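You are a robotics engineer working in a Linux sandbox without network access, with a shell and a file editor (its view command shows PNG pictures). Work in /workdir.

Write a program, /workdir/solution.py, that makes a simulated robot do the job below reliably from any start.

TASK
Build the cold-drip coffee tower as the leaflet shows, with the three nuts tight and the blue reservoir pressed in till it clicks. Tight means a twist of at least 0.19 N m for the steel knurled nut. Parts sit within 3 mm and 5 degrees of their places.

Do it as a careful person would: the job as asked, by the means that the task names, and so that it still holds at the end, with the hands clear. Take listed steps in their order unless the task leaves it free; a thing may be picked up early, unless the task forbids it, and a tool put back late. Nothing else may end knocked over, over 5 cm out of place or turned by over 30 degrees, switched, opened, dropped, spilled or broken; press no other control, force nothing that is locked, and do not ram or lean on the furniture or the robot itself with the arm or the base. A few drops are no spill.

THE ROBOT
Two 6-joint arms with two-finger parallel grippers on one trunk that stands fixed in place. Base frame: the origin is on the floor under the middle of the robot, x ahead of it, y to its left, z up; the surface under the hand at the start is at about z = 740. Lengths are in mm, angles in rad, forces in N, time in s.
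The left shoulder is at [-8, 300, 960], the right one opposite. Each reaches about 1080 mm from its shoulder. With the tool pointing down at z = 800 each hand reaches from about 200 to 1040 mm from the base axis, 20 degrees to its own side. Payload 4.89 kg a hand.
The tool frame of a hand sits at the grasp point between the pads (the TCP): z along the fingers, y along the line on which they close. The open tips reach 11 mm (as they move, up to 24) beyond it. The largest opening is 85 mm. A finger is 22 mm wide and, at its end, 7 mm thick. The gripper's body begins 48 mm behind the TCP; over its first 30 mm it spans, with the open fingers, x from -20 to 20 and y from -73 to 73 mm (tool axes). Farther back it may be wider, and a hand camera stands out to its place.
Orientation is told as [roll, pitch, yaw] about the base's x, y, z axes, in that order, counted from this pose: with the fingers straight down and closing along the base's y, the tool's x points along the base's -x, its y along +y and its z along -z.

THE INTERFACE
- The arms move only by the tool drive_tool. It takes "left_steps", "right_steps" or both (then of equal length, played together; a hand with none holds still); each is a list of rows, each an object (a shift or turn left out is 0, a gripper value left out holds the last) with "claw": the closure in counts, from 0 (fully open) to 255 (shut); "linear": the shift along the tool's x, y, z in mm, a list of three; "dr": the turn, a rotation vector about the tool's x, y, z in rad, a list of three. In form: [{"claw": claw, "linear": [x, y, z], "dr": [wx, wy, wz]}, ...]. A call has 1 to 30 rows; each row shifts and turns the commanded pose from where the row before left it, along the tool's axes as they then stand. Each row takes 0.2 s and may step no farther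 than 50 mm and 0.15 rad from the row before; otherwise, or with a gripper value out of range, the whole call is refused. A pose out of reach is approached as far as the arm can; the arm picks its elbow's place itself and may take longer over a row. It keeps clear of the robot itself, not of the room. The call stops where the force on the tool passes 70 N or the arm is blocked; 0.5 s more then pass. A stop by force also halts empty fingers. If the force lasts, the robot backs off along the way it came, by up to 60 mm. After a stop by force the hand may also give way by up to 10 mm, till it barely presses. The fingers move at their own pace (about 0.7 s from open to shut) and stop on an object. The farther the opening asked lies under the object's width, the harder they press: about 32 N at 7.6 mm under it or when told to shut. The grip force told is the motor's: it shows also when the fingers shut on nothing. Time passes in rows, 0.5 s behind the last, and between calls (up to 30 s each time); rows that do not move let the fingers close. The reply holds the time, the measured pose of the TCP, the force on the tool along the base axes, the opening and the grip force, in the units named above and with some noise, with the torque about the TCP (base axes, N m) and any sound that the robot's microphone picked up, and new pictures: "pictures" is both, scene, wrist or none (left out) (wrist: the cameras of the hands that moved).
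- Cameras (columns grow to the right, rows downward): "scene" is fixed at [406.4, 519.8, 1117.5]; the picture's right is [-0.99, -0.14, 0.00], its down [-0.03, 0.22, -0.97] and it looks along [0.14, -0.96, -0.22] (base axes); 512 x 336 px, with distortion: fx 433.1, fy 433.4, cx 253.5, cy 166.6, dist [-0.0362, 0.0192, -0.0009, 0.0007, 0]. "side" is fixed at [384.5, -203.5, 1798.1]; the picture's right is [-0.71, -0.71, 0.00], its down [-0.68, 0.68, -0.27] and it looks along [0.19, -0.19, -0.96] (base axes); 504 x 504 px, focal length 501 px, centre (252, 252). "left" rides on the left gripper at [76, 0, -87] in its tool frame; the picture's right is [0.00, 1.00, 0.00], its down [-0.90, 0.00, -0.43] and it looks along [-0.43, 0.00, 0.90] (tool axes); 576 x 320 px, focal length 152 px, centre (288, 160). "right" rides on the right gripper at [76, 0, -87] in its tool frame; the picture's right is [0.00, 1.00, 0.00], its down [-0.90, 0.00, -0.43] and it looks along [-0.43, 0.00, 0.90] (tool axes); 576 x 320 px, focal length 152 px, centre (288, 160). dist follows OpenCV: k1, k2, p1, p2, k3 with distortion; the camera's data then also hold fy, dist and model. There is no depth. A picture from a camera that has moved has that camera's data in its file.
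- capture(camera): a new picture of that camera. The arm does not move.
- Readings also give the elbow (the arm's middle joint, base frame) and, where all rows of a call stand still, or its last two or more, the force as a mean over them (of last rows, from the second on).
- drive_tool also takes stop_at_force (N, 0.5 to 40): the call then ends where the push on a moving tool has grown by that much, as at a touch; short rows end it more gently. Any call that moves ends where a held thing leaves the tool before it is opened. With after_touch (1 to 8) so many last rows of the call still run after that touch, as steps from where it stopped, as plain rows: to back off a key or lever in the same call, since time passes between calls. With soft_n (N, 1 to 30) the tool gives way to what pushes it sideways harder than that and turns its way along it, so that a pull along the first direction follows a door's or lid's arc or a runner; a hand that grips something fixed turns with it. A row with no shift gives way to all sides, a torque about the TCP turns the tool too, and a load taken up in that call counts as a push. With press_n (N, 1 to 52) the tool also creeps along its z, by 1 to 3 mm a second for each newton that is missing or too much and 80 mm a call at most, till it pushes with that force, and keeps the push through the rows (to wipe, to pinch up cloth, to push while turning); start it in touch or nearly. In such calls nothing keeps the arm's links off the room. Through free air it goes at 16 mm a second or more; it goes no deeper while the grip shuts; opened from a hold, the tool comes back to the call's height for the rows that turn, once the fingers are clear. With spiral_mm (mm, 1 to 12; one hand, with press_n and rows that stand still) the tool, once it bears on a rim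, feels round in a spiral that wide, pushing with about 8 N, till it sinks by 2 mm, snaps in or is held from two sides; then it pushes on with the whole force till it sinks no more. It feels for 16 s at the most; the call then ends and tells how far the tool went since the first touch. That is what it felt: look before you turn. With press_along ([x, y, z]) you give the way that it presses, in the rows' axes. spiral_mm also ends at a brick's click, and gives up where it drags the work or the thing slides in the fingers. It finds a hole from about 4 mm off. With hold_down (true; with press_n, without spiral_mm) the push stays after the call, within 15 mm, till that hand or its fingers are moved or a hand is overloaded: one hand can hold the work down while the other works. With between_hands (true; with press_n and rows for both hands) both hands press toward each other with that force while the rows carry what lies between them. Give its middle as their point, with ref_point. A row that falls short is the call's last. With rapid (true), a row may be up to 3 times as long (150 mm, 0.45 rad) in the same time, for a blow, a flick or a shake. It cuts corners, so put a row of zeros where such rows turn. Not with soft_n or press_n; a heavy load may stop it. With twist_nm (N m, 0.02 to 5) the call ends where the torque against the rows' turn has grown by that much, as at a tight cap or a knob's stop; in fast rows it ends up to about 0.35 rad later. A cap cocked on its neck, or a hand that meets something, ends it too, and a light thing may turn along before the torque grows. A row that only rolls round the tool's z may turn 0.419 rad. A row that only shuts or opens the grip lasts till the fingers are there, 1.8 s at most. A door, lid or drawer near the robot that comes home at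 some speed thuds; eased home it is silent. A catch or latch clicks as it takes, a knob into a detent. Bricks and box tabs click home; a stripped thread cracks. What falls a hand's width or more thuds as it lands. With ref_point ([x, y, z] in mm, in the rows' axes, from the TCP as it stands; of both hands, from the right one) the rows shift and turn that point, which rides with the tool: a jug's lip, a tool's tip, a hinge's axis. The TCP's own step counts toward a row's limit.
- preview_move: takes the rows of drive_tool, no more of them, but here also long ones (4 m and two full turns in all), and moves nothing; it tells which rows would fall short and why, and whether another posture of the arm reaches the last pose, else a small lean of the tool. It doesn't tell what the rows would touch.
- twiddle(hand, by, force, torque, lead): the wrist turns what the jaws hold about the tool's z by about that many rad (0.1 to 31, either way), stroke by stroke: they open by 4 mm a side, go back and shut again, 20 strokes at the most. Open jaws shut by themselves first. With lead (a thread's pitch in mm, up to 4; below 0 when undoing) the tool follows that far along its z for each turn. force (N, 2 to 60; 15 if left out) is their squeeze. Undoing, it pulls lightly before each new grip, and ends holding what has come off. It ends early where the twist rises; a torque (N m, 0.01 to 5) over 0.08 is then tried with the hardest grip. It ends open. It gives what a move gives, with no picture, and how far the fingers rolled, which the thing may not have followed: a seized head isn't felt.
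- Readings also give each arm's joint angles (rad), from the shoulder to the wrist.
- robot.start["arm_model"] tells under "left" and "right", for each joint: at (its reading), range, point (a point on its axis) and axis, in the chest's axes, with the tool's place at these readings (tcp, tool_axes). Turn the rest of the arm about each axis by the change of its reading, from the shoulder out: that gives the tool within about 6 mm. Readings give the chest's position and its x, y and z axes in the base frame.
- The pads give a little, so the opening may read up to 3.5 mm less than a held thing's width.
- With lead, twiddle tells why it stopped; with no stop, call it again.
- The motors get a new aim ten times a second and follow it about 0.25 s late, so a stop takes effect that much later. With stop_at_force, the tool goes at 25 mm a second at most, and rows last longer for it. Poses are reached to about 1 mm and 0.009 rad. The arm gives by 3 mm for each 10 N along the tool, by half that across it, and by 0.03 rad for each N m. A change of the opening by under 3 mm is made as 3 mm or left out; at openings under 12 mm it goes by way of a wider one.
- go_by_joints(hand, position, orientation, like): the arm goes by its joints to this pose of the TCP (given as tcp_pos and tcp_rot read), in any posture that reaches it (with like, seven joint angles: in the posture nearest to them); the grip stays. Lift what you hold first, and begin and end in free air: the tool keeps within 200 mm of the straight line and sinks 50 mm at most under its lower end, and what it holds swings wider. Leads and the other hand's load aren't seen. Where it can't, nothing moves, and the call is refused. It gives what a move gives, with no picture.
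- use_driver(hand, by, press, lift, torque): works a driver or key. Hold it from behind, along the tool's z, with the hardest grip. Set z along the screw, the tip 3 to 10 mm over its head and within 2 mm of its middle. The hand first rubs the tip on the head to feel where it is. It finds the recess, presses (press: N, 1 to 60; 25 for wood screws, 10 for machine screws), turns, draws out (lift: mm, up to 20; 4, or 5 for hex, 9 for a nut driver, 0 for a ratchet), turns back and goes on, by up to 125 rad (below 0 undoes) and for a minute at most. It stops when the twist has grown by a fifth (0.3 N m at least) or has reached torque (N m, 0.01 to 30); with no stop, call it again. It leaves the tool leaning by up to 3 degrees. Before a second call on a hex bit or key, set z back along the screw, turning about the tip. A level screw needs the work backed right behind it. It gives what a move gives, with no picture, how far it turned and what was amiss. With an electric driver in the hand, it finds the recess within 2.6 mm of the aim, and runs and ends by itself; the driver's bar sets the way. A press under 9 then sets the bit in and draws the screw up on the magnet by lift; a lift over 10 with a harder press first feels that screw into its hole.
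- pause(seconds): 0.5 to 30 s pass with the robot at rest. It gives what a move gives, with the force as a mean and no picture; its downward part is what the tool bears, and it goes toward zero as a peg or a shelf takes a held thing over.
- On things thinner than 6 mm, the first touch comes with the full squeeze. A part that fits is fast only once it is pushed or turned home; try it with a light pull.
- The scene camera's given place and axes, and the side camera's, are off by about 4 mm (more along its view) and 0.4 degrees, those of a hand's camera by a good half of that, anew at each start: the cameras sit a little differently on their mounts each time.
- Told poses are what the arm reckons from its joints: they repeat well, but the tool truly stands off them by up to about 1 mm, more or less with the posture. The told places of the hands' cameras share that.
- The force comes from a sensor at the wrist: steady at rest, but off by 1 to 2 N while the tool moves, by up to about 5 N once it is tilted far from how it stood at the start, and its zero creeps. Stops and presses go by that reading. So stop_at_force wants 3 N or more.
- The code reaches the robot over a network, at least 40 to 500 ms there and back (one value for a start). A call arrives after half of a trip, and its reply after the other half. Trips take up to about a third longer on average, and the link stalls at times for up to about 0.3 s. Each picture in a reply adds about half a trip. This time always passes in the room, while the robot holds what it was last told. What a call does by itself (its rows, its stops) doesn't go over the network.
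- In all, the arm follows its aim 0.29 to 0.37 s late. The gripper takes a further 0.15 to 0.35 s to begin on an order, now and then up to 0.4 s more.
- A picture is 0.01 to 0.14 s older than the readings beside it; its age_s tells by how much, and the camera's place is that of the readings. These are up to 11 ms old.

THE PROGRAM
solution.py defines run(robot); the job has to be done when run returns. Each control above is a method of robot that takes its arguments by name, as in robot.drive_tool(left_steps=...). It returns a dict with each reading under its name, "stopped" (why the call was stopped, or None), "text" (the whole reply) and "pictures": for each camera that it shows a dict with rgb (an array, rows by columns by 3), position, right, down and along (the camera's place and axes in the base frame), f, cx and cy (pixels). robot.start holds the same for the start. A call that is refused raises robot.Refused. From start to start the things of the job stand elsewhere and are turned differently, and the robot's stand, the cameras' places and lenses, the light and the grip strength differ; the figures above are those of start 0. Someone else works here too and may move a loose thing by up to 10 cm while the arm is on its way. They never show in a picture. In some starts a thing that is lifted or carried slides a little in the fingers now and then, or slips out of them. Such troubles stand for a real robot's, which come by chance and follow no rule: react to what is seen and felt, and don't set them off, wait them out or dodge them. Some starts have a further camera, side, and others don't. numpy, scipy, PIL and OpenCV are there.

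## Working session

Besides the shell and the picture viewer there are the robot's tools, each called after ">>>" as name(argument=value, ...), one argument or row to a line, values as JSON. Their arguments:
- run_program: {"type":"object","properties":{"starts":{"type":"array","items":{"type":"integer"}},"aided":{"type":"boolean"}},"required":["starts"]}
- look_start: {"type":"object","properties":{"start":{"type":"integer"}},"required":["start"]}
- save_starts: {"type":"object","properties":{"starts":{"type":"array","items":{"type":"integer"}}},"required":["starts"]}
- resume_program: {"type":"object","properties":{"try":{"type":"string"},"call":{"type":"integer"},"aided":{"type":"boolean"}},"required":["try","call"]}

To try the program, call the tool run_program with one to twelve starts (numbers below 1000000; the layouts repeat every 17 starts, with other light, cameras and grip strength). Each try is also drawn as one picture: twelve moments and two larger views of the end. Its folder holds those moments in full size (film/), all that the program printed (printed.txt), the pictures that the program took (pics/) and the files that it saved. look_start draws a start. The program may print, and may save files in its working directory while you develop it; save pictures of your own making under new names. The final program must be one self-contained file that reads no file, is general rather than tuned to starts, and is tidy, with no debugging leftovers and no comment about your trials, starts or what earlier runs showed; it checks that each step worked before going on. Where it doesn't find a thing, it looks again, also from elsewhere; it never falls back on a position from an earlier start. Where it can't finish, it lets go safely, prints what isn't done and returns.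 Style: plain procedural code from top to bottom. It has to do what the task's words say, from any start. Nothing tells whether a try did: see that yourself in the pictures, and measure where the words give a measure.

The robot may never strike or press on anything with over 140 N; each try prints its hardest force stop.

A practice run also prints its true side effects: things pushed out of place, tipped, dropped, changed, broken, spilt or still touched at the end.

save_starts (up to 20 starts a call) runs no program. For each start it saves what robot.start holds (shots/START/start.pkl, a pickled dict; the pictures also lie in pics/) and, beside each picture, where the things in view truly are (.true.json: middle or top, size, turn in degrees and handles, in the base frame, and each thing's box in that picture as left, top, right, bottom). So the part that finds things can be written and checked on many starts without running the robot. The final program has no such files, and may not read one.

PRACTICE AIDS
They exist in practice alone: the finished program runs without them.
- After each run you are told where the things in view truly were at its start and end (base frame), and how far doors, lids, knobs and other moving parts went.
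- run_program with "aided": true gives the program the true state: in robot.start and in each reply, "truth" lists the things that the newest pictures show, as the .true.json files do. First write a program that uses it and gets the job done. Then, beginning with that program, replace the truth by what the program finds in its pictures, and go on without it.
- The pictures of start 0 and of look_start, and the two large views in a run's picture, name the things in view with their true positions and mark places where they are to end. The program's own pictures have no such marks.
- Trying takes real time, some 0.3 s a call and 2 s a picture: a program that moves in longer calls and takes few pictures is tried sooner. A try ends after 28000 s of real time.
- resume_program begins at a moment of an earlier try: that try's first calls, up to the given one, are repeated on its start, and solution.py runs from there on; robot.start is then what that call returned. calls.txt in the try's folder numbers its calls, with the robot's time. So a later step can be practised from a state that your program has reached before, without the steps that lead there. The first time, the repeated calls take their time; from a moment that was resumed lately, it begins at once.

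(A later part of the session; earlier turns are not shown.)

View /workdir/v/sides0.png

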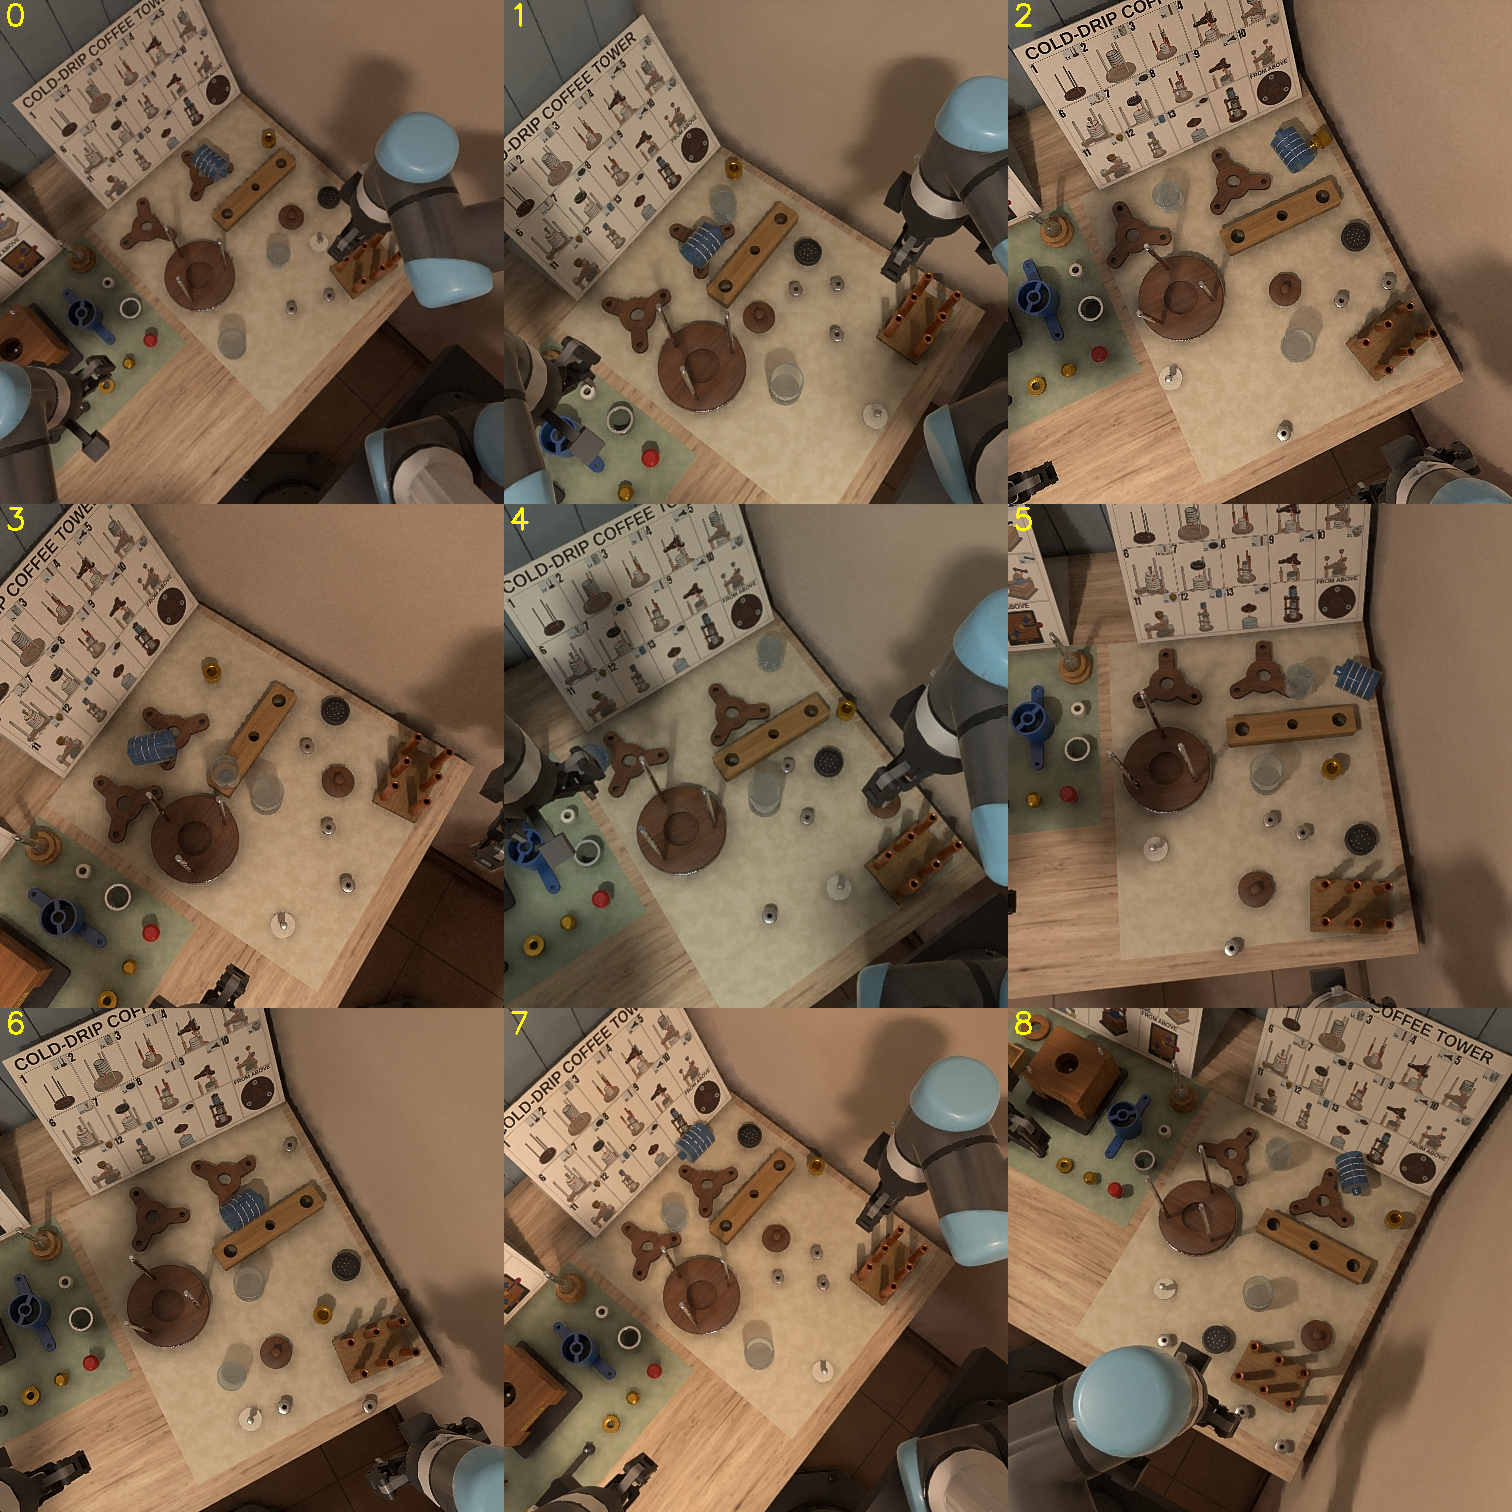

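View /workdir/v/sides1.png

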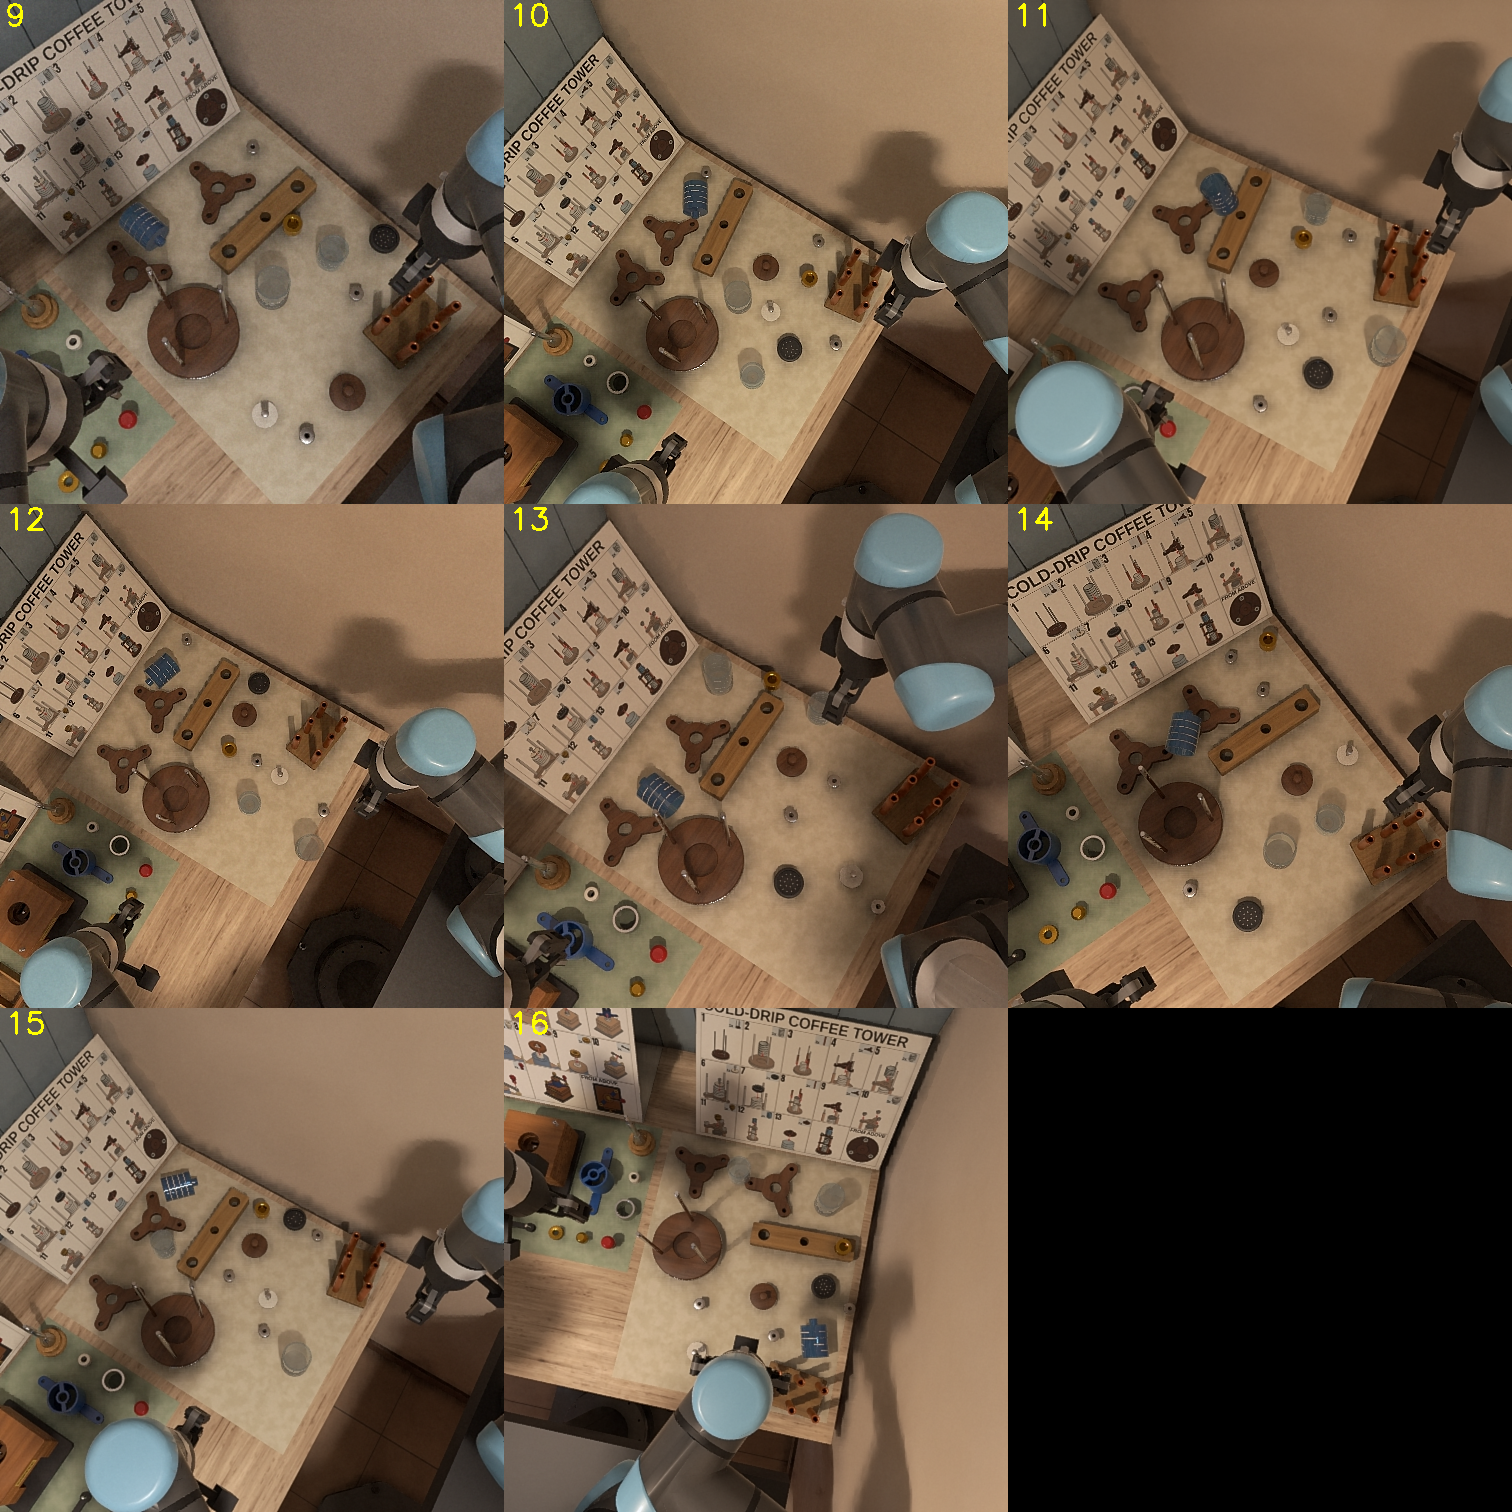

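```bash
cd /workdir; cat > tr.py <<'E'
import json,glob,pickle,sys
def truth(s):
    out={}
    for f in sorted(glob.glob(f'shots/{s}/pics/*.true.json')):
        for t in json.load(open(f))['things']:
            out[(t['name'],tuple(t['centre']))]={k:v for k,v in t.items() if k!='box'}
    return sorted(out.values(),key=lambda t:t['name'])
if __name__=='__main__':
    for s in map(int,sys.argv[1:]):
        d=pickle.load(open(f'shots/{s}/start.pkl','rb'))
        print('==',s,d['left_tcp_pos'],d['right_tcp_pos'],d['right_tcp_rot'],list(d['pictures']),d['chest position'])
        for t in truth(s):
            if t['name']!='copper sleeve' : print('  ',*[v for v in t.values()])
E
python3 tr.py 0 1 2 3 4 5 6 7 8 | cut -c1-200
```

```text
== 0 [560.2, -16.5, 1018.9] [434.1, -493.5, 1054.4] [-0.002, 0.0, 0.0] ['scene', 'right', 'left', 'side'] [-0.0, 0.0, 959.9]
   black drip spreader [558.0, -622.0, 749.0] [52.0, 52.0, 18.0] -128.0 0 [740.0, 758.0]
   brass dripper [745.0, -620.0, 761.0] [34.0, 34.0, 42.0] 59.0 0 [740.0, 782.0]
   coffee carafe [478.0, -241.0, 776.0] [56.0, 56.0, 72.0] -156.0 0 [740.0, 812.0]
   grounds cylinder [541.0, -438.0, 771.0] [50.0, 50.0, 62.0] -109.0 0 [740.0, 802.0]
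   steel knurled nut [460.0, -659.0, 749.0] [25.0, 25.0, 19.0] 174.0 0 [740.0, 759.0]
   steel knurled nut [445.0, -380.0, 749.0] [25.0, 25.0, 19.0] 60.0 0 [740.0, 759.0]
   three-armed plate [799.0, -274.0, 746.0] [125.0, 112.0, 12.0] -4.0 0 [740.0, 752.0]
   three-armed plate [816.0, -467.0, 746.0] [125.0, 112.0, 12.0] -92.0 0 [740.0, 752.0]
   walnut reservoir cover [586.0, -529.0, 754.0] [58.0, 58.0, 28.0] -72.0 0 [740.0, 768.0]
   white stone filter [503.0, -530.0, 757.0] [41.0, 41.0, 35.0] -71.0 0 [740.0, 775.0]
== 1 [560.6, -10.8, 1073.2] [344.9, -442.0, 1044.5] [0.0, 0.0, 0.0] ['scene', 'right', 'left', 'side'] [-0.2, -0.1, 959.9]
   black drip spreader [510.0, -481.0, 749.0] [52.0, 52.0, 18.0] -58.0 0 [740.0, 758.0]
   brass dripper [722.0, -531.0, 761.0] [34.0, 34.0, 42.0] 4.0 0 [740.0, 782.0]
   coffee carafe [398.0, -250.0, 776.0] [56.0, 56.0, 72.0] -30.0 0 [740.0, 812.0]
   grounds cylinder [683.0, -451.0, 771.0] [50.0, 50.0, 62.0] 136.0 0 [740.0, 802.0]
   steel knurled nut [430.0, -459.0, 749.0] [25.0, 25.0, 19.0] -22.0 0 [740.0, 759.0]
   steel knurled nut [485.0, -405.0, 749.0] [25.0, 25.0, 19.0] -117.0 0 [740.0, 759.0]
   three-armed plate [699.0, -196.0, 746.0] [125.0, 112.0, 12.0] -74.0 0 [740.0, 752.0]
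   three-armed plate [696.0, -376.0, 746.0] [125.0, 112.0, 12.0] -83.0 0 [740.0, 752.0]
   walnut reservoir cover [508.0, -325.0, 754.0] [58.0, 58.0, 28.0] -26.0 0 [740.0, 768.0]
   white stone filter [252.0, -303.0, 757.0] [41.0, 41.0, 35.0] -92.0 0 [740.0, 775.0]
== 2 [560.1, 21.8, 1040.6] [379.7, -412.5, 1063.9] [0.004, 0.002, 0.0] ['scene', 'right', 'left', 'side'] [0.1, 0.1, 960.1]
   black drip spreader [697.0, -574.0, 749.0] [52.0, 52.0, 18.0] -103.0 0 [740.0, 758.0]
   brass dripper [888.0, -591.0, 757.0] [34.0, 34.0, 42.0] 10.0 90 [733.0, 781.0]
   coffee carafe [569.0, -391.0, 776.0] [56.0, 56.0, 72.0] 98.0 0 [740.0, 812.0]
   grounds cylinder [903.0, -299.0, 771.0] [50.0, 50.0, 62.0] -165.0 0 [740.0, 802.0]
   steel knurled nut [598.0, -587.0, 749.0] [25.0, 25.0, 19.0] -149.0 0 [740.0, 759.0]
   steel knurled nut [605.0, -497.0, 749.0] [25.0, 25.0, 19.0] -128.0 0 [740.0, 759.0]
   three-armed plate [890.0, -211.0, 746.0] [125.0, 112.0, 12.0] -89.0 0 [740.0, 752.0]
   three-armed plate [903.0, -419.0, 746.0] [125.0, 112.0, 12.0] -86.0 0 [740.0, 752.0]
   walnut reservoir cover [667.0, -417.0, 754.0] [58.0, 58.0, 28.0] 148.0 0 [740.0, 768.0]
   white stone filter [614.0, -170.0, 757.0] [41.0, 41.0, 35.0] 12.0 0 [740.0, 775.0]
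== 3 [560.4, -9.8, 1076.7] [383.0, -409.7, 1014.5] [-0.002, -0.002, 0.004] ['scene', 'right', 'left', 'side'] [0.1, -0.1, 960.1]
   black drip spreader [653.0, -528.0, 749.0] [52.0, 52.0, 18.0] 109.0 0 [740.0, 758.0]
   brass dripper [877.0, -458.0, 761.0] [34.0, 34.0, 42.0] 97.0 0 [740.0, 782.0]
   coffee carafe [669.0, -321.0, 776.0] [56.0, 56.0, 72.0] -177.0 0 [740.0, 812.0]
   grounds cylinder [749.0, -314.0, 781.0] [50.0, 50.0, 62.0] -90.0 0 [750.0, 812.0]
   steel knurled nut [659.0, -440.0, 749.0] [25.0, 25.0, 19.0] -102.0 0 [740.0, 759.0]
   steel knurled nut [474.0, -272.0, 749.0] [25.0, 25.0, 19.0] -155.0 0 [740.0, 759.0]
   three-armed plate [887.0, -179.0, 746.0] [125.0, 112.0, 12.0] -97.0 0 [740.0, 752.0]
   three-armed plate [892.0, -332.0, 746.0] [125.0, 112.0, 12.0] -95.0 0 [740.0, 752.0]
   walnut reservoir cover [580.0, -418.0, 754.0] [58.0, 58.0, 28.0] 166.0 0 [740.0, 768.0]
   white stone filter [531.0, -157.0, 757.0] [41.0, 41.0, 35.0] 81.0 0 [740.0, 775.0]
== 4 [555.4, -73.4, 1040.1] [349.4, -438.4, 1082.9] [0.0, 0.0, 0.0] ['scene', 'right', 'left', 'side'] [-0.0, -0.2, 960.0]
   black drip spreader [493.0, -473.0, 749.0] [52.0, 52.0, 18.0] -75.0 0 [740.0, 758.0]
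   brass dripper [551.0, -551.0, 761.0] [34.0, 34.0, 42.0] 102.0 0 [740.0, 782.0]
   coffee carafe [499.0, -341.0, 776.0] [56.0, 56.0, 72.0] -93.0 0 [740.0, 812.0]
   grounds cylinder [720.0, -500.0, 771.0] [50.0, 50.0, 62.0] -175.0 0 [740.0, 802.0]
   steel knurled nut [432.0, -383.0, 749.0] [25.0, 25.0, 19.0] -16.0 0 [740.0, 759.0]
   steel knurled nut [527.0, -408.0, 749.0] [25.0, 25.0, 19.0] -4.0 0 [740.0, 759.0]
   three-armed plate [707.0, -180.0, 746.0] [125.0, 112.0, 12.0] -83.0 0 [740.0, 752.0]
   three-armed plate [685.0, -385.0, 746.0] [125.0, 112.0, 12.0] -90.0 0 [740.0, 752.0]
   walnut reservoir cover [382.0, -511.0, 754.0] [58.0, 58.0, 28.0] 29.0 0 [740.0, 768.0]
   white stone filter [308.0, -359.0, 757.0] [41.0, 41.0, 35.0] -106.0 0 [740.0, 775.0]
== 5 [560.4, 13.7, 1030.7] [403.6, -388.8, 1009.4] [0.0, -0.002, 0.0] ['scene', 'right', 'left', 'side'] [-0.1, 0.2, 960.0]
   black drip spreader [628.0, -509.0, 749.0] [52.0, 52.0, 18.0] 150.0 0 [740.0, 758.0]
   brass dripper [749.0, -475.0, 761.0] [34.0, 34.0, 42.0] 110.0 0 [740.0, 782.0]
   coffee carafe [750.0, -364.0, 776.0] [56.0, 56.0, 72.0] -96.0 0 [740.0, 812.0]
   grounds cylinder [906.0, -437.0, 783.0] [50.0, 50.0, 62.0] -53.0 0 [752.0, 814.0]
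   steel knurled nut [676.0, -363.0, 749.0] [25.0, 25.0, 19.0] -59.0 0 [740.0, 759.0]
   steel knurled nut [478.0, -280.0, 749.0] [25.0, 25.0, 19.0] 21.0 0 [740.0, 759.0]
   three-armed plate [958.0, -205.0, 746.0] [125.0, 112.0, 12.0] -92.0 0 [740.0, 752.0]
   three-armed plate [956.0, -381.0, 746.0] [125.0, 112.0, 12.0] -95.0 0 [740.0, 752.0]
   walnut reservoir cover [566.0, -326.0, 754.0] [58.0, 58.0, 28.0] -66.0 0 [740.0, 768.0]
   white stone filter [649.0, -167.0, 757.0] [41.0, 41.0, 35.0] 114.0 0 [740.0, 775.0]
== 6 [560.4, 5.3, 1088.5] [376.4, -415.3, 1031.1] [0.0, 0.002, 0.0] ['scene', 'right', 'left', 'side'] [0.2, -0.1, 960.0]
   black drip spreader [646.0, -518.0, 749.0] [52.0, 52.0, 18.0] 121.0 0 [740.0, 758.0]
   brass dripper [588.0, -433.0, 761.0] [34.0, 34.0, 42.0] -42.0 0 [740.0, 782.0]
   coffee carafe [697.0, -342.0, 776.0] [56.0, 56.0, 72.0] -92.0 0 [740.0, 812.0]
   grounds cylinder [568.0, -240.0, 771.0] [50.0, 50.0, 62.0] 123.0 0 [740.0, 802.0]
   steel knurled nut [902.0, -537.0, 749.0] [25.0, 25.0, 19.0] 126.0 0 [740.0, 759.0]
   steel knurled nut [408.0, -432.0, 749.0] [25.0, 25.0, 19.0] 179.0 0 [740.0, 759.0]
   three-armed plate [912.0, -240.0, 746.0] [125.0, 112.0, 12.0] -83.0 0 [740.0, 752.0]
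   three-armed plate [903.0, -409.0, 746.0] [125.0, 112.0, 12.0] -173.0 0 [740.0, 752.0]
   walnut reservoir cover [568.0, -329.0, 754.0] [58.0, 58.0, 28.0] -83.0 0 [740.0, 768.0]
   white stone filter [485.0, -234.0, 757.0] [41.0, 41.0, 35.0] 168.0 0 [740.0, 775.0]
== 7 [474.2, -8.6, 1101.0] [458.9, -550.3, 1057.8] [0.0, -0.002, 0.0] ['scene', 'right', 'left', 'side'] [0.1, 0.0, 960.0]
   black drip spreader [783.0, -619.0, 749.0] [52.0, 52.0, 18.0] -60.0 0 [740.0, 758.0]
   brass dripper [626.0, -645.0, 761.0] [34.0, 34.0, 42.0] -103.0 0 [740.0, 782.0]
   coffee carafe [473.0, -279.0, 776.0] [56.0, 56.0, 72.0] -178.0 0 [740.0, 812.0]
   grounds cylinder [773.0, -377.0, 771.0] [50.0, 50.0, 62.0] 11.0 0 [740.0, 802.0]
   steel knurled nut [541.0, -418.0, 749.0] [25.0, 25.0, 19.0] 92.0 0 [740.0, 759.0]
   steel knurled nut [514.0, -507.0, 749.0] [25.0, 25.0, 19.0] -164.0 0 [740.0, 759.0]
   three-armed plate [798.0, -301.0, 746.0] [125.0, 112.0, 12.0] -93.0 0 [740.0, 752.0]
   three-armed plate [794.0, -476.0, 746.0] [125.0, 112.0, 12.0] -83.0 0 [740.0, 752.0]
   walnut reservoir cover [596.0, -480.0, 754.0] [58.0, 58.0, 28.0] -98.0 0 [740.0, 768.0]
   white stone filter [361.0, -334.0, 757.0] [41.0, 41.0, 35.0] -65.0 0 [740.0, 775.0]
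== 8 [557.7, -57.9, 1019.6] [356.5, -477.9, 1095.0] [-0.002, 0.0, 0.002] ['scene', 'right', 'left', 'side'] [-0.2, -0.1, 960.0]
   black drip spreader [445.0, -442.0, 749.0] [52.0, 52.0, 18.0] 43.0 0 [740.0, 758.0]
   brass dripper [803.0, -630.0, 761.0] [34.0, 34.0, 42.0] -116.0 0 [740.0, 782.0]
   coffee carafe [553.0, -471.0, 776.0] [56.0, 56.0, 72.0] 6.0 0 [740.0, 812.0]
   grounds cylinder [815.0, -374.0, 771.0] [50.0, 50.0, 62.0] 37.0 0 [740.0, 802.0]
   steel knurled nut [399.0, -359.0, 749.0] [25.0, 25.0, 19.0] -80.0 0 [740.0, 759.0]
   steel knurled nut [337.0, -636.0, 749.0] [25.0, 25.0, 19.0] 169.0 0 [740.0, 759.0]
   three-armed plate [796.0, -288.0, 746.0] [125.0, 112.0, 12.0] -103.0 0 [740.0, 752.0]
   three-armed plate [796.0, -491.0, 746.0] [125.0, 112.0, 12.0] -77.0 0 [740.0, 752.0]
   walnut reservoir cover [540.0, -601.0, 754.0] [58.0, 58.0, 28.0] -124.0 0 [740.0, 768.0]
   white stone filter [483.0, -308.0, 757.0] [41.0, 41.0, 35.0] 128.0 0 [740.0, 775.0]
```

>>> look_start(
  start=3,
)

```text
time: 0.0
left_tcp_pos: [560.4, -9.8, 1076.7]
left_tcp_rot: [0.0, 0.0, 0.0]
left_force: [0.0, 0.0, 0.0]
left_moment: [0.0, 0.0, 0.0]
left_finger_gap: 85.2
left_grip_force: 0.0
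left_joint angles: [0.506, 0.375, 0.0, 1.29, 1.665, 1.571, 0.506]
left_elbow: [192.9, 339.0, 1355.1]
right_tcp_pos: [383.0, -409.7, 1014.5]
right_tcp_rot: [-0.002, -0.002, 0.004]
right_force: [0.0, 0.0, 0.0]
right_moment: [0.0, 0.0, 0.0]
right_finger_gap: 85.2
right_grip_force: 0.1
right_joint angles: [-0.396, -0.463, 0.0, 2.25, 1.789, 1.571, -0.398]
right_elbow: [-112.0, -340.1, 1340.0]
chest position: [0.1, -0.1, 960.1]
chest axes: [[1.0, 0.0004, 0.0], [-0.0004, 1.0, 0.0], [0.0, 0.0, 1.0]]
pictures: runs/002_start3/pics/000_scene.png, runs/002_start3/pics/000_right.png, runs/002_start3/pics/000_left.png, runs/002_start3/pics/000_side.png
```

```bash
cd /workdir; python3 tr.py 9 10 11 12 13 14 15 16 | cut -c1-200; ls -R runs; python3 -c "
import cv2, numpy as np
ims=[]
for s in range(17):
    a=cv2.imread(f'shots/{s}/pics/000_scene.png')
    cv2.putText(a,str(s),(5,25),0,1,(0,255,255),2)
    ims.append(a)
sub=ims[:12]
print([i.shape for i in sub])
cv2.imwrite(f'v/scenes.png',np.vstack([np.hstack(sub[i*3:i*3+3]) for i in range(4)]))
"
```

```text
== 9 [473.6, -25.7, 1101.3] [338.6, -447.4, 996.8] [-0.005, -0.005, 0.002] ['scene', 'right', 'left', 'side'] [-0.2, 0.2, 960.0]
   black drip spreader [417.0, -539.0, 749.0] [52.0, 52.0, 18.0] -40.0 0 [740.0, 758.0]
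   brass dripper [542.0, -439.0, 761.0] [34.0, 34.0, 42.0] -114.0 0 [740.0, 782.0]
   coffee carafe [489.0, -334.0, 776.0] [56.0, 56.0, 72.0] 14.0 0 [740.0, 812.0]
   grounds cylinder [459.0, -446.0, 771.0] [50.0, 50.0, 62.0] 20.0 0 [740.0, 802.0]
   steel knurled nut [386.0, -430.0, 749.0] [25.0, 25.0, 19.0] -73.0 0 [740.0, 759.0]
   steel knurled nut [703.0, -506.0, 749.0] [25.0, 25.0, 19.0] -97.0 0 [740.0, 759.0]
   three-armed plate [696.0, -192.0, 746.0] [125.0, 112.0, 12.0] -101.0 0 [740.0, 752.0]
   three-armed plate [706.0, -406.0, 746.0] [125.0, 112.0, 12.0] -90.0 0 [740.0, 752.0]
   walnut reservoir cover [290.0, -300.0, 754.0] [58.0, 58.0, 28.0] 150.0 0 [740.0, 768.0]
   white stone filter [360.0, -184.0, 757.0] [41.0, 41.0, 35.0] -14.0 0 [740.0, 775.0]
== 10 [591.6, -39.8, 996.2] [437.1, -474.8, 1034.8] [0.002, 0.0, 0.002] ['scene', 'right', 'left', 'side'] [-0.0, -0.1, 960.1]
   black drip spreader [531.0, -342.0, 749.0] [52.0, 52.0, 18.0] -32.0 0 [740.0, 758.0]
   brass dripper [574.0, -486.0, 761.0] [34.0, 34.0, 42.0] 168.0 0 [740.0, 782.0]
   coffee carafe [676.0, -369.0, 776.0] [56.0, 56.0, 72.0] -83.0 0 [740.0, 812.0]
   grounds cylinder [564.0, -254.0, 771.0] [50.0, 50.0, 62.0] -109.0 0 [740.0, 802.0]
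   steel knurled nut [456.0, -403.0, 749.0] [25.0, 25.0, 19.0] -9.0 0 [740.0, 759.0]
   steel knurled nut [906.0, -575.0, 749.0] [25.0, 25.0, 19.0] 165.0 0 [740.0, 759.0]
   three-armed plate [897.0, -270.0, 746.0] [125.0, 112.0, 12.0] 1.0 0 [740.0, 752.0]
   three-armed plate [902.0, -408.0, 746.0] [125.0, 112.0, 12.0] -90.0 0 [740.0, 752.0]
   walnut reservoir cover [667.0, -463.0, 754.0] [58.0, 58.0, 28.0] -70.0 0 [740.0, 768.0]
   white stone filter [606.0, -388.0, 757.0] [41.0, 41.0, 35.0] -86.0 0 [740.0, 775.0]
== 11 [560.0, 26.3, 1077.3] [348.5, -439.1, 1061.6] [0.0, 0.0, 0.002] ['scene', 'right', 'left', 'side'] [-0.1, 0.0, 960.0]
   black drip spreader [421.0, -236.0, 749.0] [52.0, 52.0, 18.0] -76.0 0 [740.0, 758.0]
   brass dripper [558.0, -450.0, 761.0] [34.0, 34.0, 42.0] -19.0 0 [740.0, 782.0]
   coffee carafe [336.0, -330.0, 776.0] [56.0, 56.0, 72.0] -172.0 0 [740.0, 812.0]
   grounds cylinder [562.0, -518.0, 771.0] [50.0, 50.0, 62.0] 87.0 0 [740.0, 802.0]
   steel knurled nut [483.0, -507.0, 749.0] [25.0, 25.0, 19.0] 32.0 0 [740.0, 759.0]
   steel knurled nut [448.0, -343.0, 749.0] [25.0, 25.0, 19.0] 23.0 0 [740.0, 759.0]
   three-armed plate [804.0, -203.0, 746.0] [125.0, 112.0, 12.0] -76.0 0 [740.0, 752.0]
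   three-armed plate [801.0, -386.0, 746.0] [125.0, 112.0, 12.0] -83.0 0 [740.0, 752.0]
   walnut reservoir cover [597.0, -362.0, 754.0] [58.0, 58.0, 28.0] 55.0 0 [740.0, 768.0]
   white stone filter [502.0, -278.0, 757.0] [41.0, 41.0, 35.0] -88.0 0 [740.0, 775.0]
== 12 [644.2, 57.3, 992.4] [408.8, -383.2, 1058.7] [0.002, 0.0, 0.002] ['scene', 'right', 'left', 'side'] [-0.0, 0.0, 959.9]
   black drip spreader [712.0, -526.0, 749.0] [52.0, 52.0, 18.0] -22.0 0 [740.0, 758.0]
   brass dripper [685.0, -350.0, 761.0] [34.0, 34.0, 42.0] 171.0 0 [740.0, 782.0]
   coffee carafe [424.0, -251.0, 776.0] [56.0, 56.0, 72.0] 4.0 0 [740.0, 812.0]
   grounds cylinder [584.0, -268.0, 771.0] [50.0, 50.0, 62.0] 151.0 0 [740.0, 802.0]
   steel knurled nut [916.0, -530.0, 749.0] [25.0, 25.0, 19.0] -137.0 0 [740.0, 759.0]
   steel knurled nut [433.0, -340.0, 749.0] [25.0, 25.0, 19.0] 148.0 0 [740.0, 759.0]
   three-armed plate [896.0, -202.0, 746.0] [125.0, 112.0, 12.0] -90.0 0 [740.0, 752.0]
   three-armed plate [903.0, -364.0, 746.0] [125.0, 112.0, 12.0] -93.0 0 [740.0, 752.0]
   walnut reservoir cover [702.0, -443.0, 754.0] [58.0, 58.0, 28.0] -85.0 0 [740.0, 768.0]
   white stone filter [559.0, -360.0, 757.0] [41.0, 41.0, 35.0] -33.0 0 [740.0, 775.0]
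== 13 [559.4, -32.4, 1039.7] [432.7, -568.2, 1049.9] [-0.002, 0.0, 0.002] ['scene', 'right', 'left', 'side'] [0.2, 0.3, 959.9]
   black drip spreader [383.0, -343.0, 749.0] [52.0, 52.0, 18.0] -161.0 0 [740.0, 758.0]
   brass dripper [608.0, -652.0, 761.0] [34.0, 34.0, 42.0] -108.0 0 [740.0, 782.0]
   coffee carafe [703.0, -607.0, 776.0] [56.0, 56.0, 72.0] 108.0 0 [740.0, 812.0]
   grounds cylinder [498.0, -649.0, 771.0] [50.0, 50.0, 62.0] -17.0 0 [740.0, 802.0]
   steel knurled nut [441.0, -447.0, 749.0] [25.0, 25.0, 19.0] -8.0 0 [740.0, 759.0]
   steel knurled nut [234.0, -389.0, 749.0] [25.0, 25.0, 19.0] 143.0 0 [740.0, 759.0]
   three-armed plate [694.0, -273.0, 746.0] [125.0, 112.0, 12.0] -108.0 0 [740.0, 752.0]
   three-armed plate [687.0, -484.0, 746.0] [125.0, 112.0, 12.0] -93.0 0 [740.0, 752.0]
   walnut reservoir cover [493.0, -538.0, 754.0] [58.0, 58.0, 28.0] -109.0 0 [740.0, 768.0]
   white stone filter [297.0, -412.0, 757.0] [41.0, 41.0, 35.0] 91.0 0 [740.0, 775.0]
== 14 [383.1, -64.5, 1098.2] [380.0, -543.6, 1042.3] [-0.003, 0.0, 0.002] ['scene', 'right', 'left', 'side'] [-0.1, -0.0, 960.0]
   black drip spreader [382.0, -251.0, 749.0] [52.0, 52.0, 18.0] 24.0 0 [740.0, 758.0]
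   brass dripper [778.0, -574.0, 761.0] [34.0, 34.0, 42.0] -125.0 0 [740.0, 782.0]
   coffee carafe [439.0, -359.0, 776.0] [56.0, 56.0, 72.0] 158.0 0 [740.0, 812.0]
   grounds cylinder [433.0, -460.0, 771.0] [50.0, 50.0, 62.0] 69.0 0 [740.0, 802.0]
   steel knurled nut [799.0, -501.0, 749.0] [25.0, 25.0, 19.0] 24.0 0 [740.0, 759.0]
   steel knurled nut [707.0, -512.0, 749.0] [25.0, 25.0, 19.0] -50.0 0 [740.0, 759.0]
   three-armed plate [748.0, -240.0, 746.0] [125.0, 112.0, 12.0] -83.0 0 [740.0, 752.0]
   three-armed plate [746.0, -393.0, 746.0] [125.0, 112.0, 12.0] -95.0 0 [740.0, 752.0]
   walnut reservoir cover [528.0, -463.0, 754.0] [58.0, 58.0, 28.0] 179.0 0 [740.0, 768.0]
   white stone filter [514.0, -569.0, 757.0] [41.0, 41.0, 35.0] -83.0 0 [740.0, 775.0]
== 15 [560.1, -6.0, 1041.8] [368.6, -421.8, 1010.1] [0.002, 0.002, 0.002] ['scene', 'right', 'left', 'side'] [-0.0, 0.1, 960.0]
   black drip spreader [654.0, -541.0, 749.0] [52.0, 52.0, 18.0] 16.0 0 [740.0, 758.0]
   brass dripper [722.0, -513.0, 761.0] [34.0, 34.0, 42.0] 161.0 0 [740.0, 782.0]
   coffee carafe [496.0, -264.0, 776.0] [56.0, 56.0, 72.0] 127.0 0 [740.0, 812.0]
   grounds cylinder [859.0, -330.0, 771.0] [50.0, 50.0, 62.0] -82.0 0 [740.0, 802.0]
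   steel knurled nut [590.0, -531.0, 749.0] [25.0, 25.0, 19.0] -13.0 0 [740.0, 759.0]
   steel knurled nut [705.0, -349.0, 749.0] [25.0, 25.0, 19.0] -135.0 0 [740.0, 759.0]
   three-armed plate [906.0, -181.0, 746.0] [125.0, 112.0, 12.0] -105.0 0 [740.0, 752.0]
   three-armed plate [908.0, -385.0, 746.0] [125.0, 112.0, 12.0] 105.0 0 [740.0, 752.0]
   walnut reservoir cover [698.0, -441.0, 754.0] [58.0, 58.0, 28.0] -85.0 0 [740.0, 768.0]
   white stone filter [610.0, -351.0, 757.0] [41.0, 41.0, 35.0] -160.0 0 [740.0, 775.0]
== 16 [555.9, -71.8, 1021.9] [372.1, -419.0, 1007.2] [0.002, 0.002, -0.002] ['scene', 'right', 'left', 'side'] [-0.1, 0.0, 959.9]
   black drip spreader [556.0, -551.0, 749.0] [52.0, 52.0, 18.0] -72.0 0 [740.0, 758.0]
   brass dripper [644.0, -573.0, 763.0] [34.0, 34.0, 42.0] -88.0 0 [742.0, 784.0]
   coffee carafe [739.0, -526.0, 776.0] [56.0, 56.0, 72.0] 128.0 0 [740.0, 812.0]
   grounds cylinder [763.0, -323.0, 771.0] [50.0, 50.0, 62.0] 30.0 0 [740.0, 802.0]
   steel knurled nut [465.0, -299.0, 749.0] [25.0, 25.0, 19.0] 71.0 0 [740.0, 759.0]
   steel knurled nut [432.0, -468.0, 749.0] [25.0, 25.0, 19.0] -32.0 0 [740.0, 759.0]
   three-armed plate [747.0, -232.0, 746.0] [125.0, 112.0, 12.0] 91.0 0 [740.0, 752.0]
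   three-armed plate [752.0, -393.0, 746.0] [125.0, 112.0, 12.0] 1.0 0 [740.0, 752.0]
   walnut reservoir cover [509.0, -429.0, 754.0] [58.0, 58.0, 28.0] -70.0 0 [740.0, 768.0]
   white stone filter [366.0, -314.0, 757.0] [41.0, 41.0, 35.0] -137.0 0 [740.0, 775.0]
runs:
002_start3

runs/002_start3:
pics

runs/002_start3/pics:
000_left.json
000_left.png
000_right.json
000_right.png
000_scene.json
000_scene.png
000_side.json
000_side.png
[(336, 512, 3), (336, 512, 3), (336, 512, 3), (336, 512, 3), (336, 512, 3), (336, 512, 3), (336, 512, 3), (336, 512, 3), (336, 512, 3), (336, 512, 3), (336, 512, 3), (336, 512, 3)]
```

View /workdir/v/scenes.png

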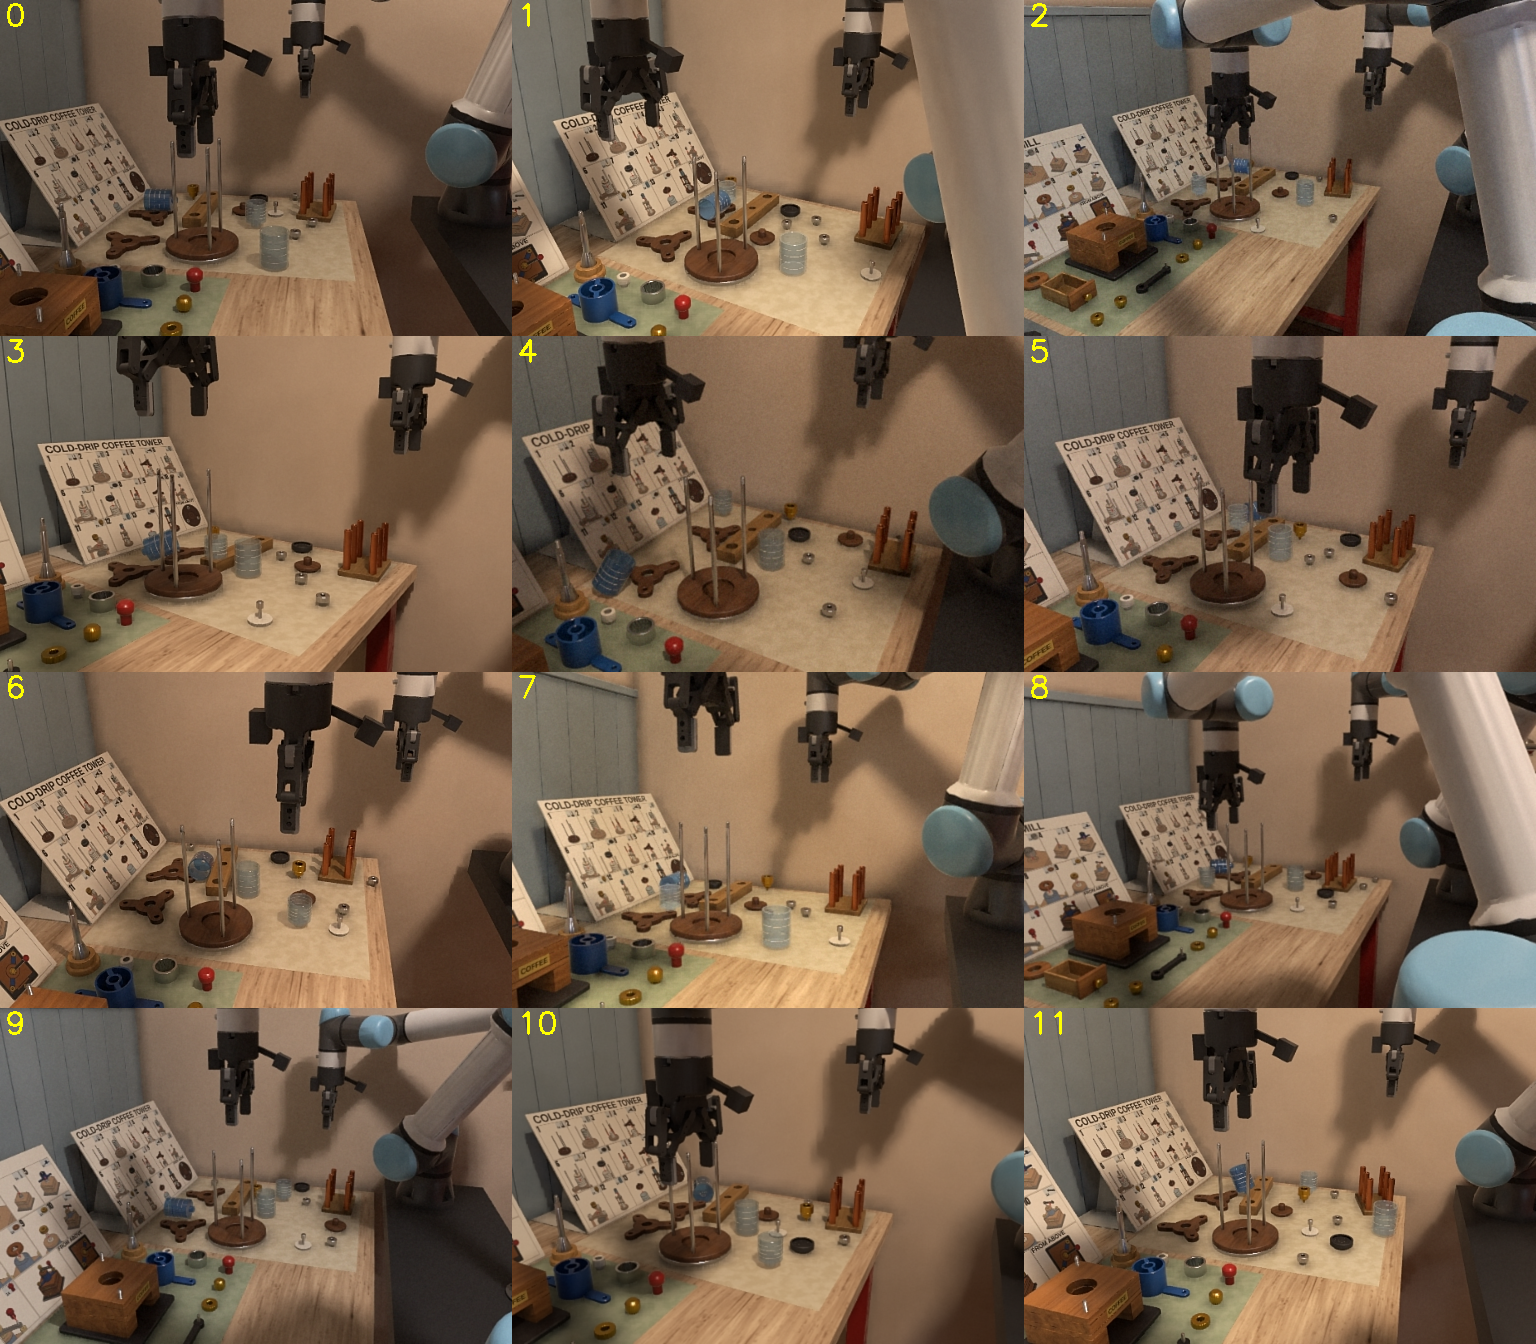

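```bash
cd /workdir; cat > geo.py <<'E'
import numpy as np, json, cv2
def load(p):
    c=json.load(open(p.replace('.png','.json')))
    c={k:(np.array(v) if isinstance(v,list) else v) for k,v in c.items()}
    c['rgb']=cv2.imread(p)[:,:,::-1].copy()
    return c
def ray(c,u,v):
    return c['along']+c['right']*(u-c['cx'])/c['f']+c['down']*(v-c['cy'])/c.get('fy',c['f'])
def onz(c,u,v,z):
    d=ray(c,u,v); return c['position']+d*(z-c['position'][2])/d[2]
def proj(c,P):
    d=np.asarray(P,float)-c['position']; z=d@c['along']
    return np.stack([c['cx']+c['f']*(d@c['right'])/z,c['cy']+c.get('fy',c['f'])*(d@c['down'])/z],-1)
def tri(obs):
    A=np.zeros((3,3));b=np.zeros(3)
    for c,u,v in obs:
        d=ray(c,u,v);d/=np.linalg.norm(d);M=np.eye(3)-np.outer(d,d);A+=M;b+=M@c['position']
    return np.linalg.solve(A,b)
E
python3 -c "
from geo import *
c=load('shots/0/pics/000_side.png'); s=load('shots/0/pics/000_scene.png')
for p in [(270,520),(603,235),(680,1033),(228,570),(500,688)]: print(onz(c,p[0]/2.5,p[1]/2.5,740))
print(tri([(c,32/2.5,257/2.5),(s,-2,300/2.5)]))
print(tri([(c,412/2.5,566/2.5),(s,431/2.5,355/2.5)]))
print(tri([(c,445/2.5,695/2.5),(s,518/2.5,370/2.5)]))
print(tri([(c,548/2.5,602/2.5),(s,547/2.5,347/2.5)]))
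"

```

```text
[ 897.29592942 -259.75191212  740.        ]
[ 892.27174108 -677.26157798  740.        ]
[ 328.96073127 -204.72895074  740.        ]
[ 887.75075754 -202.40880573  740.        ]
[ 638.08878957 -298.82559607  740.        ]
[1033.35710347 -256.53312854 1015.31927278]
[ 688.087374   -294.77555449  972.80821238]
[ 605.29155463 -248.46565426  971.33985945]
[ 603.67699461 -342.87512523  973.08632204]
```

```bash
cd /workdir; cat > base.py <<'E'
import numpy as np, cv2, pickle, time
from scipy.spatial.transform import Rotation as Rot
R0=np.diag([-1.,1,-1])
def rot(rpy): return Rot.from_euler('xyz',rpy).as_matrix()@R0
def rpy(R): return Rot.from_matrix(R@R0).as_euler('xyz')
class Arm:
    def __init__(s,robot,hand,r=None):
        s.robot=robot;s.h=hand;s.r=r or robot.start;s.sync()
    def sync(s):
        s.p=np.array(s.r[s.h+'_tcp_pos'],float);s.R=rot(s.r[s.h+'_tcp_rot'])
    def rows(s,p,R,step=45,turn=0.14,claw=None):
        p=np.array(p,float)
        rv=Rot.from_matrix(s.R.T@R).as_rotvec()
        n=max(1,int(np.ceil(max(np.linalg.norm(p-s.p)/step,np.linalg.norm(rv)/turn))))
        out=[];Rc=s.R
        for i in range(n):
            row={'linear':(Rc.T@(p-s.p)/n).tolist(),'dr':(rv/n).tolist()}
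            if claw is not None: row['claw']=claw
            out.append(row);Rc=Rc@Rot.from_rotvec(rv/n).as_matrix()
        s.p=p;s.R=R
        return out
    def drive(s,rows,**k):
        while len(rows)>30:
            s.r=s.robot.drive_tool(**{s.h+'_steps':rows[:30]});rows=rows[30:]
        s.r=s.robot.drive_tool(**{s.h+'_steps':rows},**k)
        if s.r['stopped']: print('STOPPED',s.r['stopped']); s.sync()
        return s.r
    def go(s,p,R=None,step=45,turn=0.14,claw=None,**k):
        return s.drive(s.rows(p,s.R if R is None else R,step,turn,claw),**k)
    def show(s,tag=''):
        r=s.r;h=s.h
        print(tag,'t',r['time'],'cmd',np.round(s.p,1),'pos',r[h+'_tcp_pos'],r[h+'_tcp_rot'],'F',r[h+'_force'],'M',r[h+'_moment'],'gap',r[h+'_finger_gap'],r[h+'_grip_force'],r['stopped'])
E
cat > solution.py <<'E'
import sys; sys.path.insert(0,'/workdir')
from base import *
def run(robot):
    a=Arm(robot,'right')
    print(robot.pause(seconds=2)['text'])
    R=rot([0,-0.75,0])
    n=np.array([-0.894,0,0.448]);up=np.array([0.448,0,0.894])
    a.go([600,-480,1100],R); a.show()
    for row in (2,1,0):
        ys=[-320,-420,-520,-600]
        for y in (ys if row%2==0 else ys[::-1]):
            c=np.array([895,y,740])+up*(105+row*85)
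            cam=c+n*135
            p=cam-R@np.array([76,0,-87])
            a.go(p,R,pictures='wrist'); a.show()
    print(a.r['text'])
    a.go([600,-480,1100],rot([0,0,0]),pictures='both'); a.show()
E
```

```text
(no output)
```

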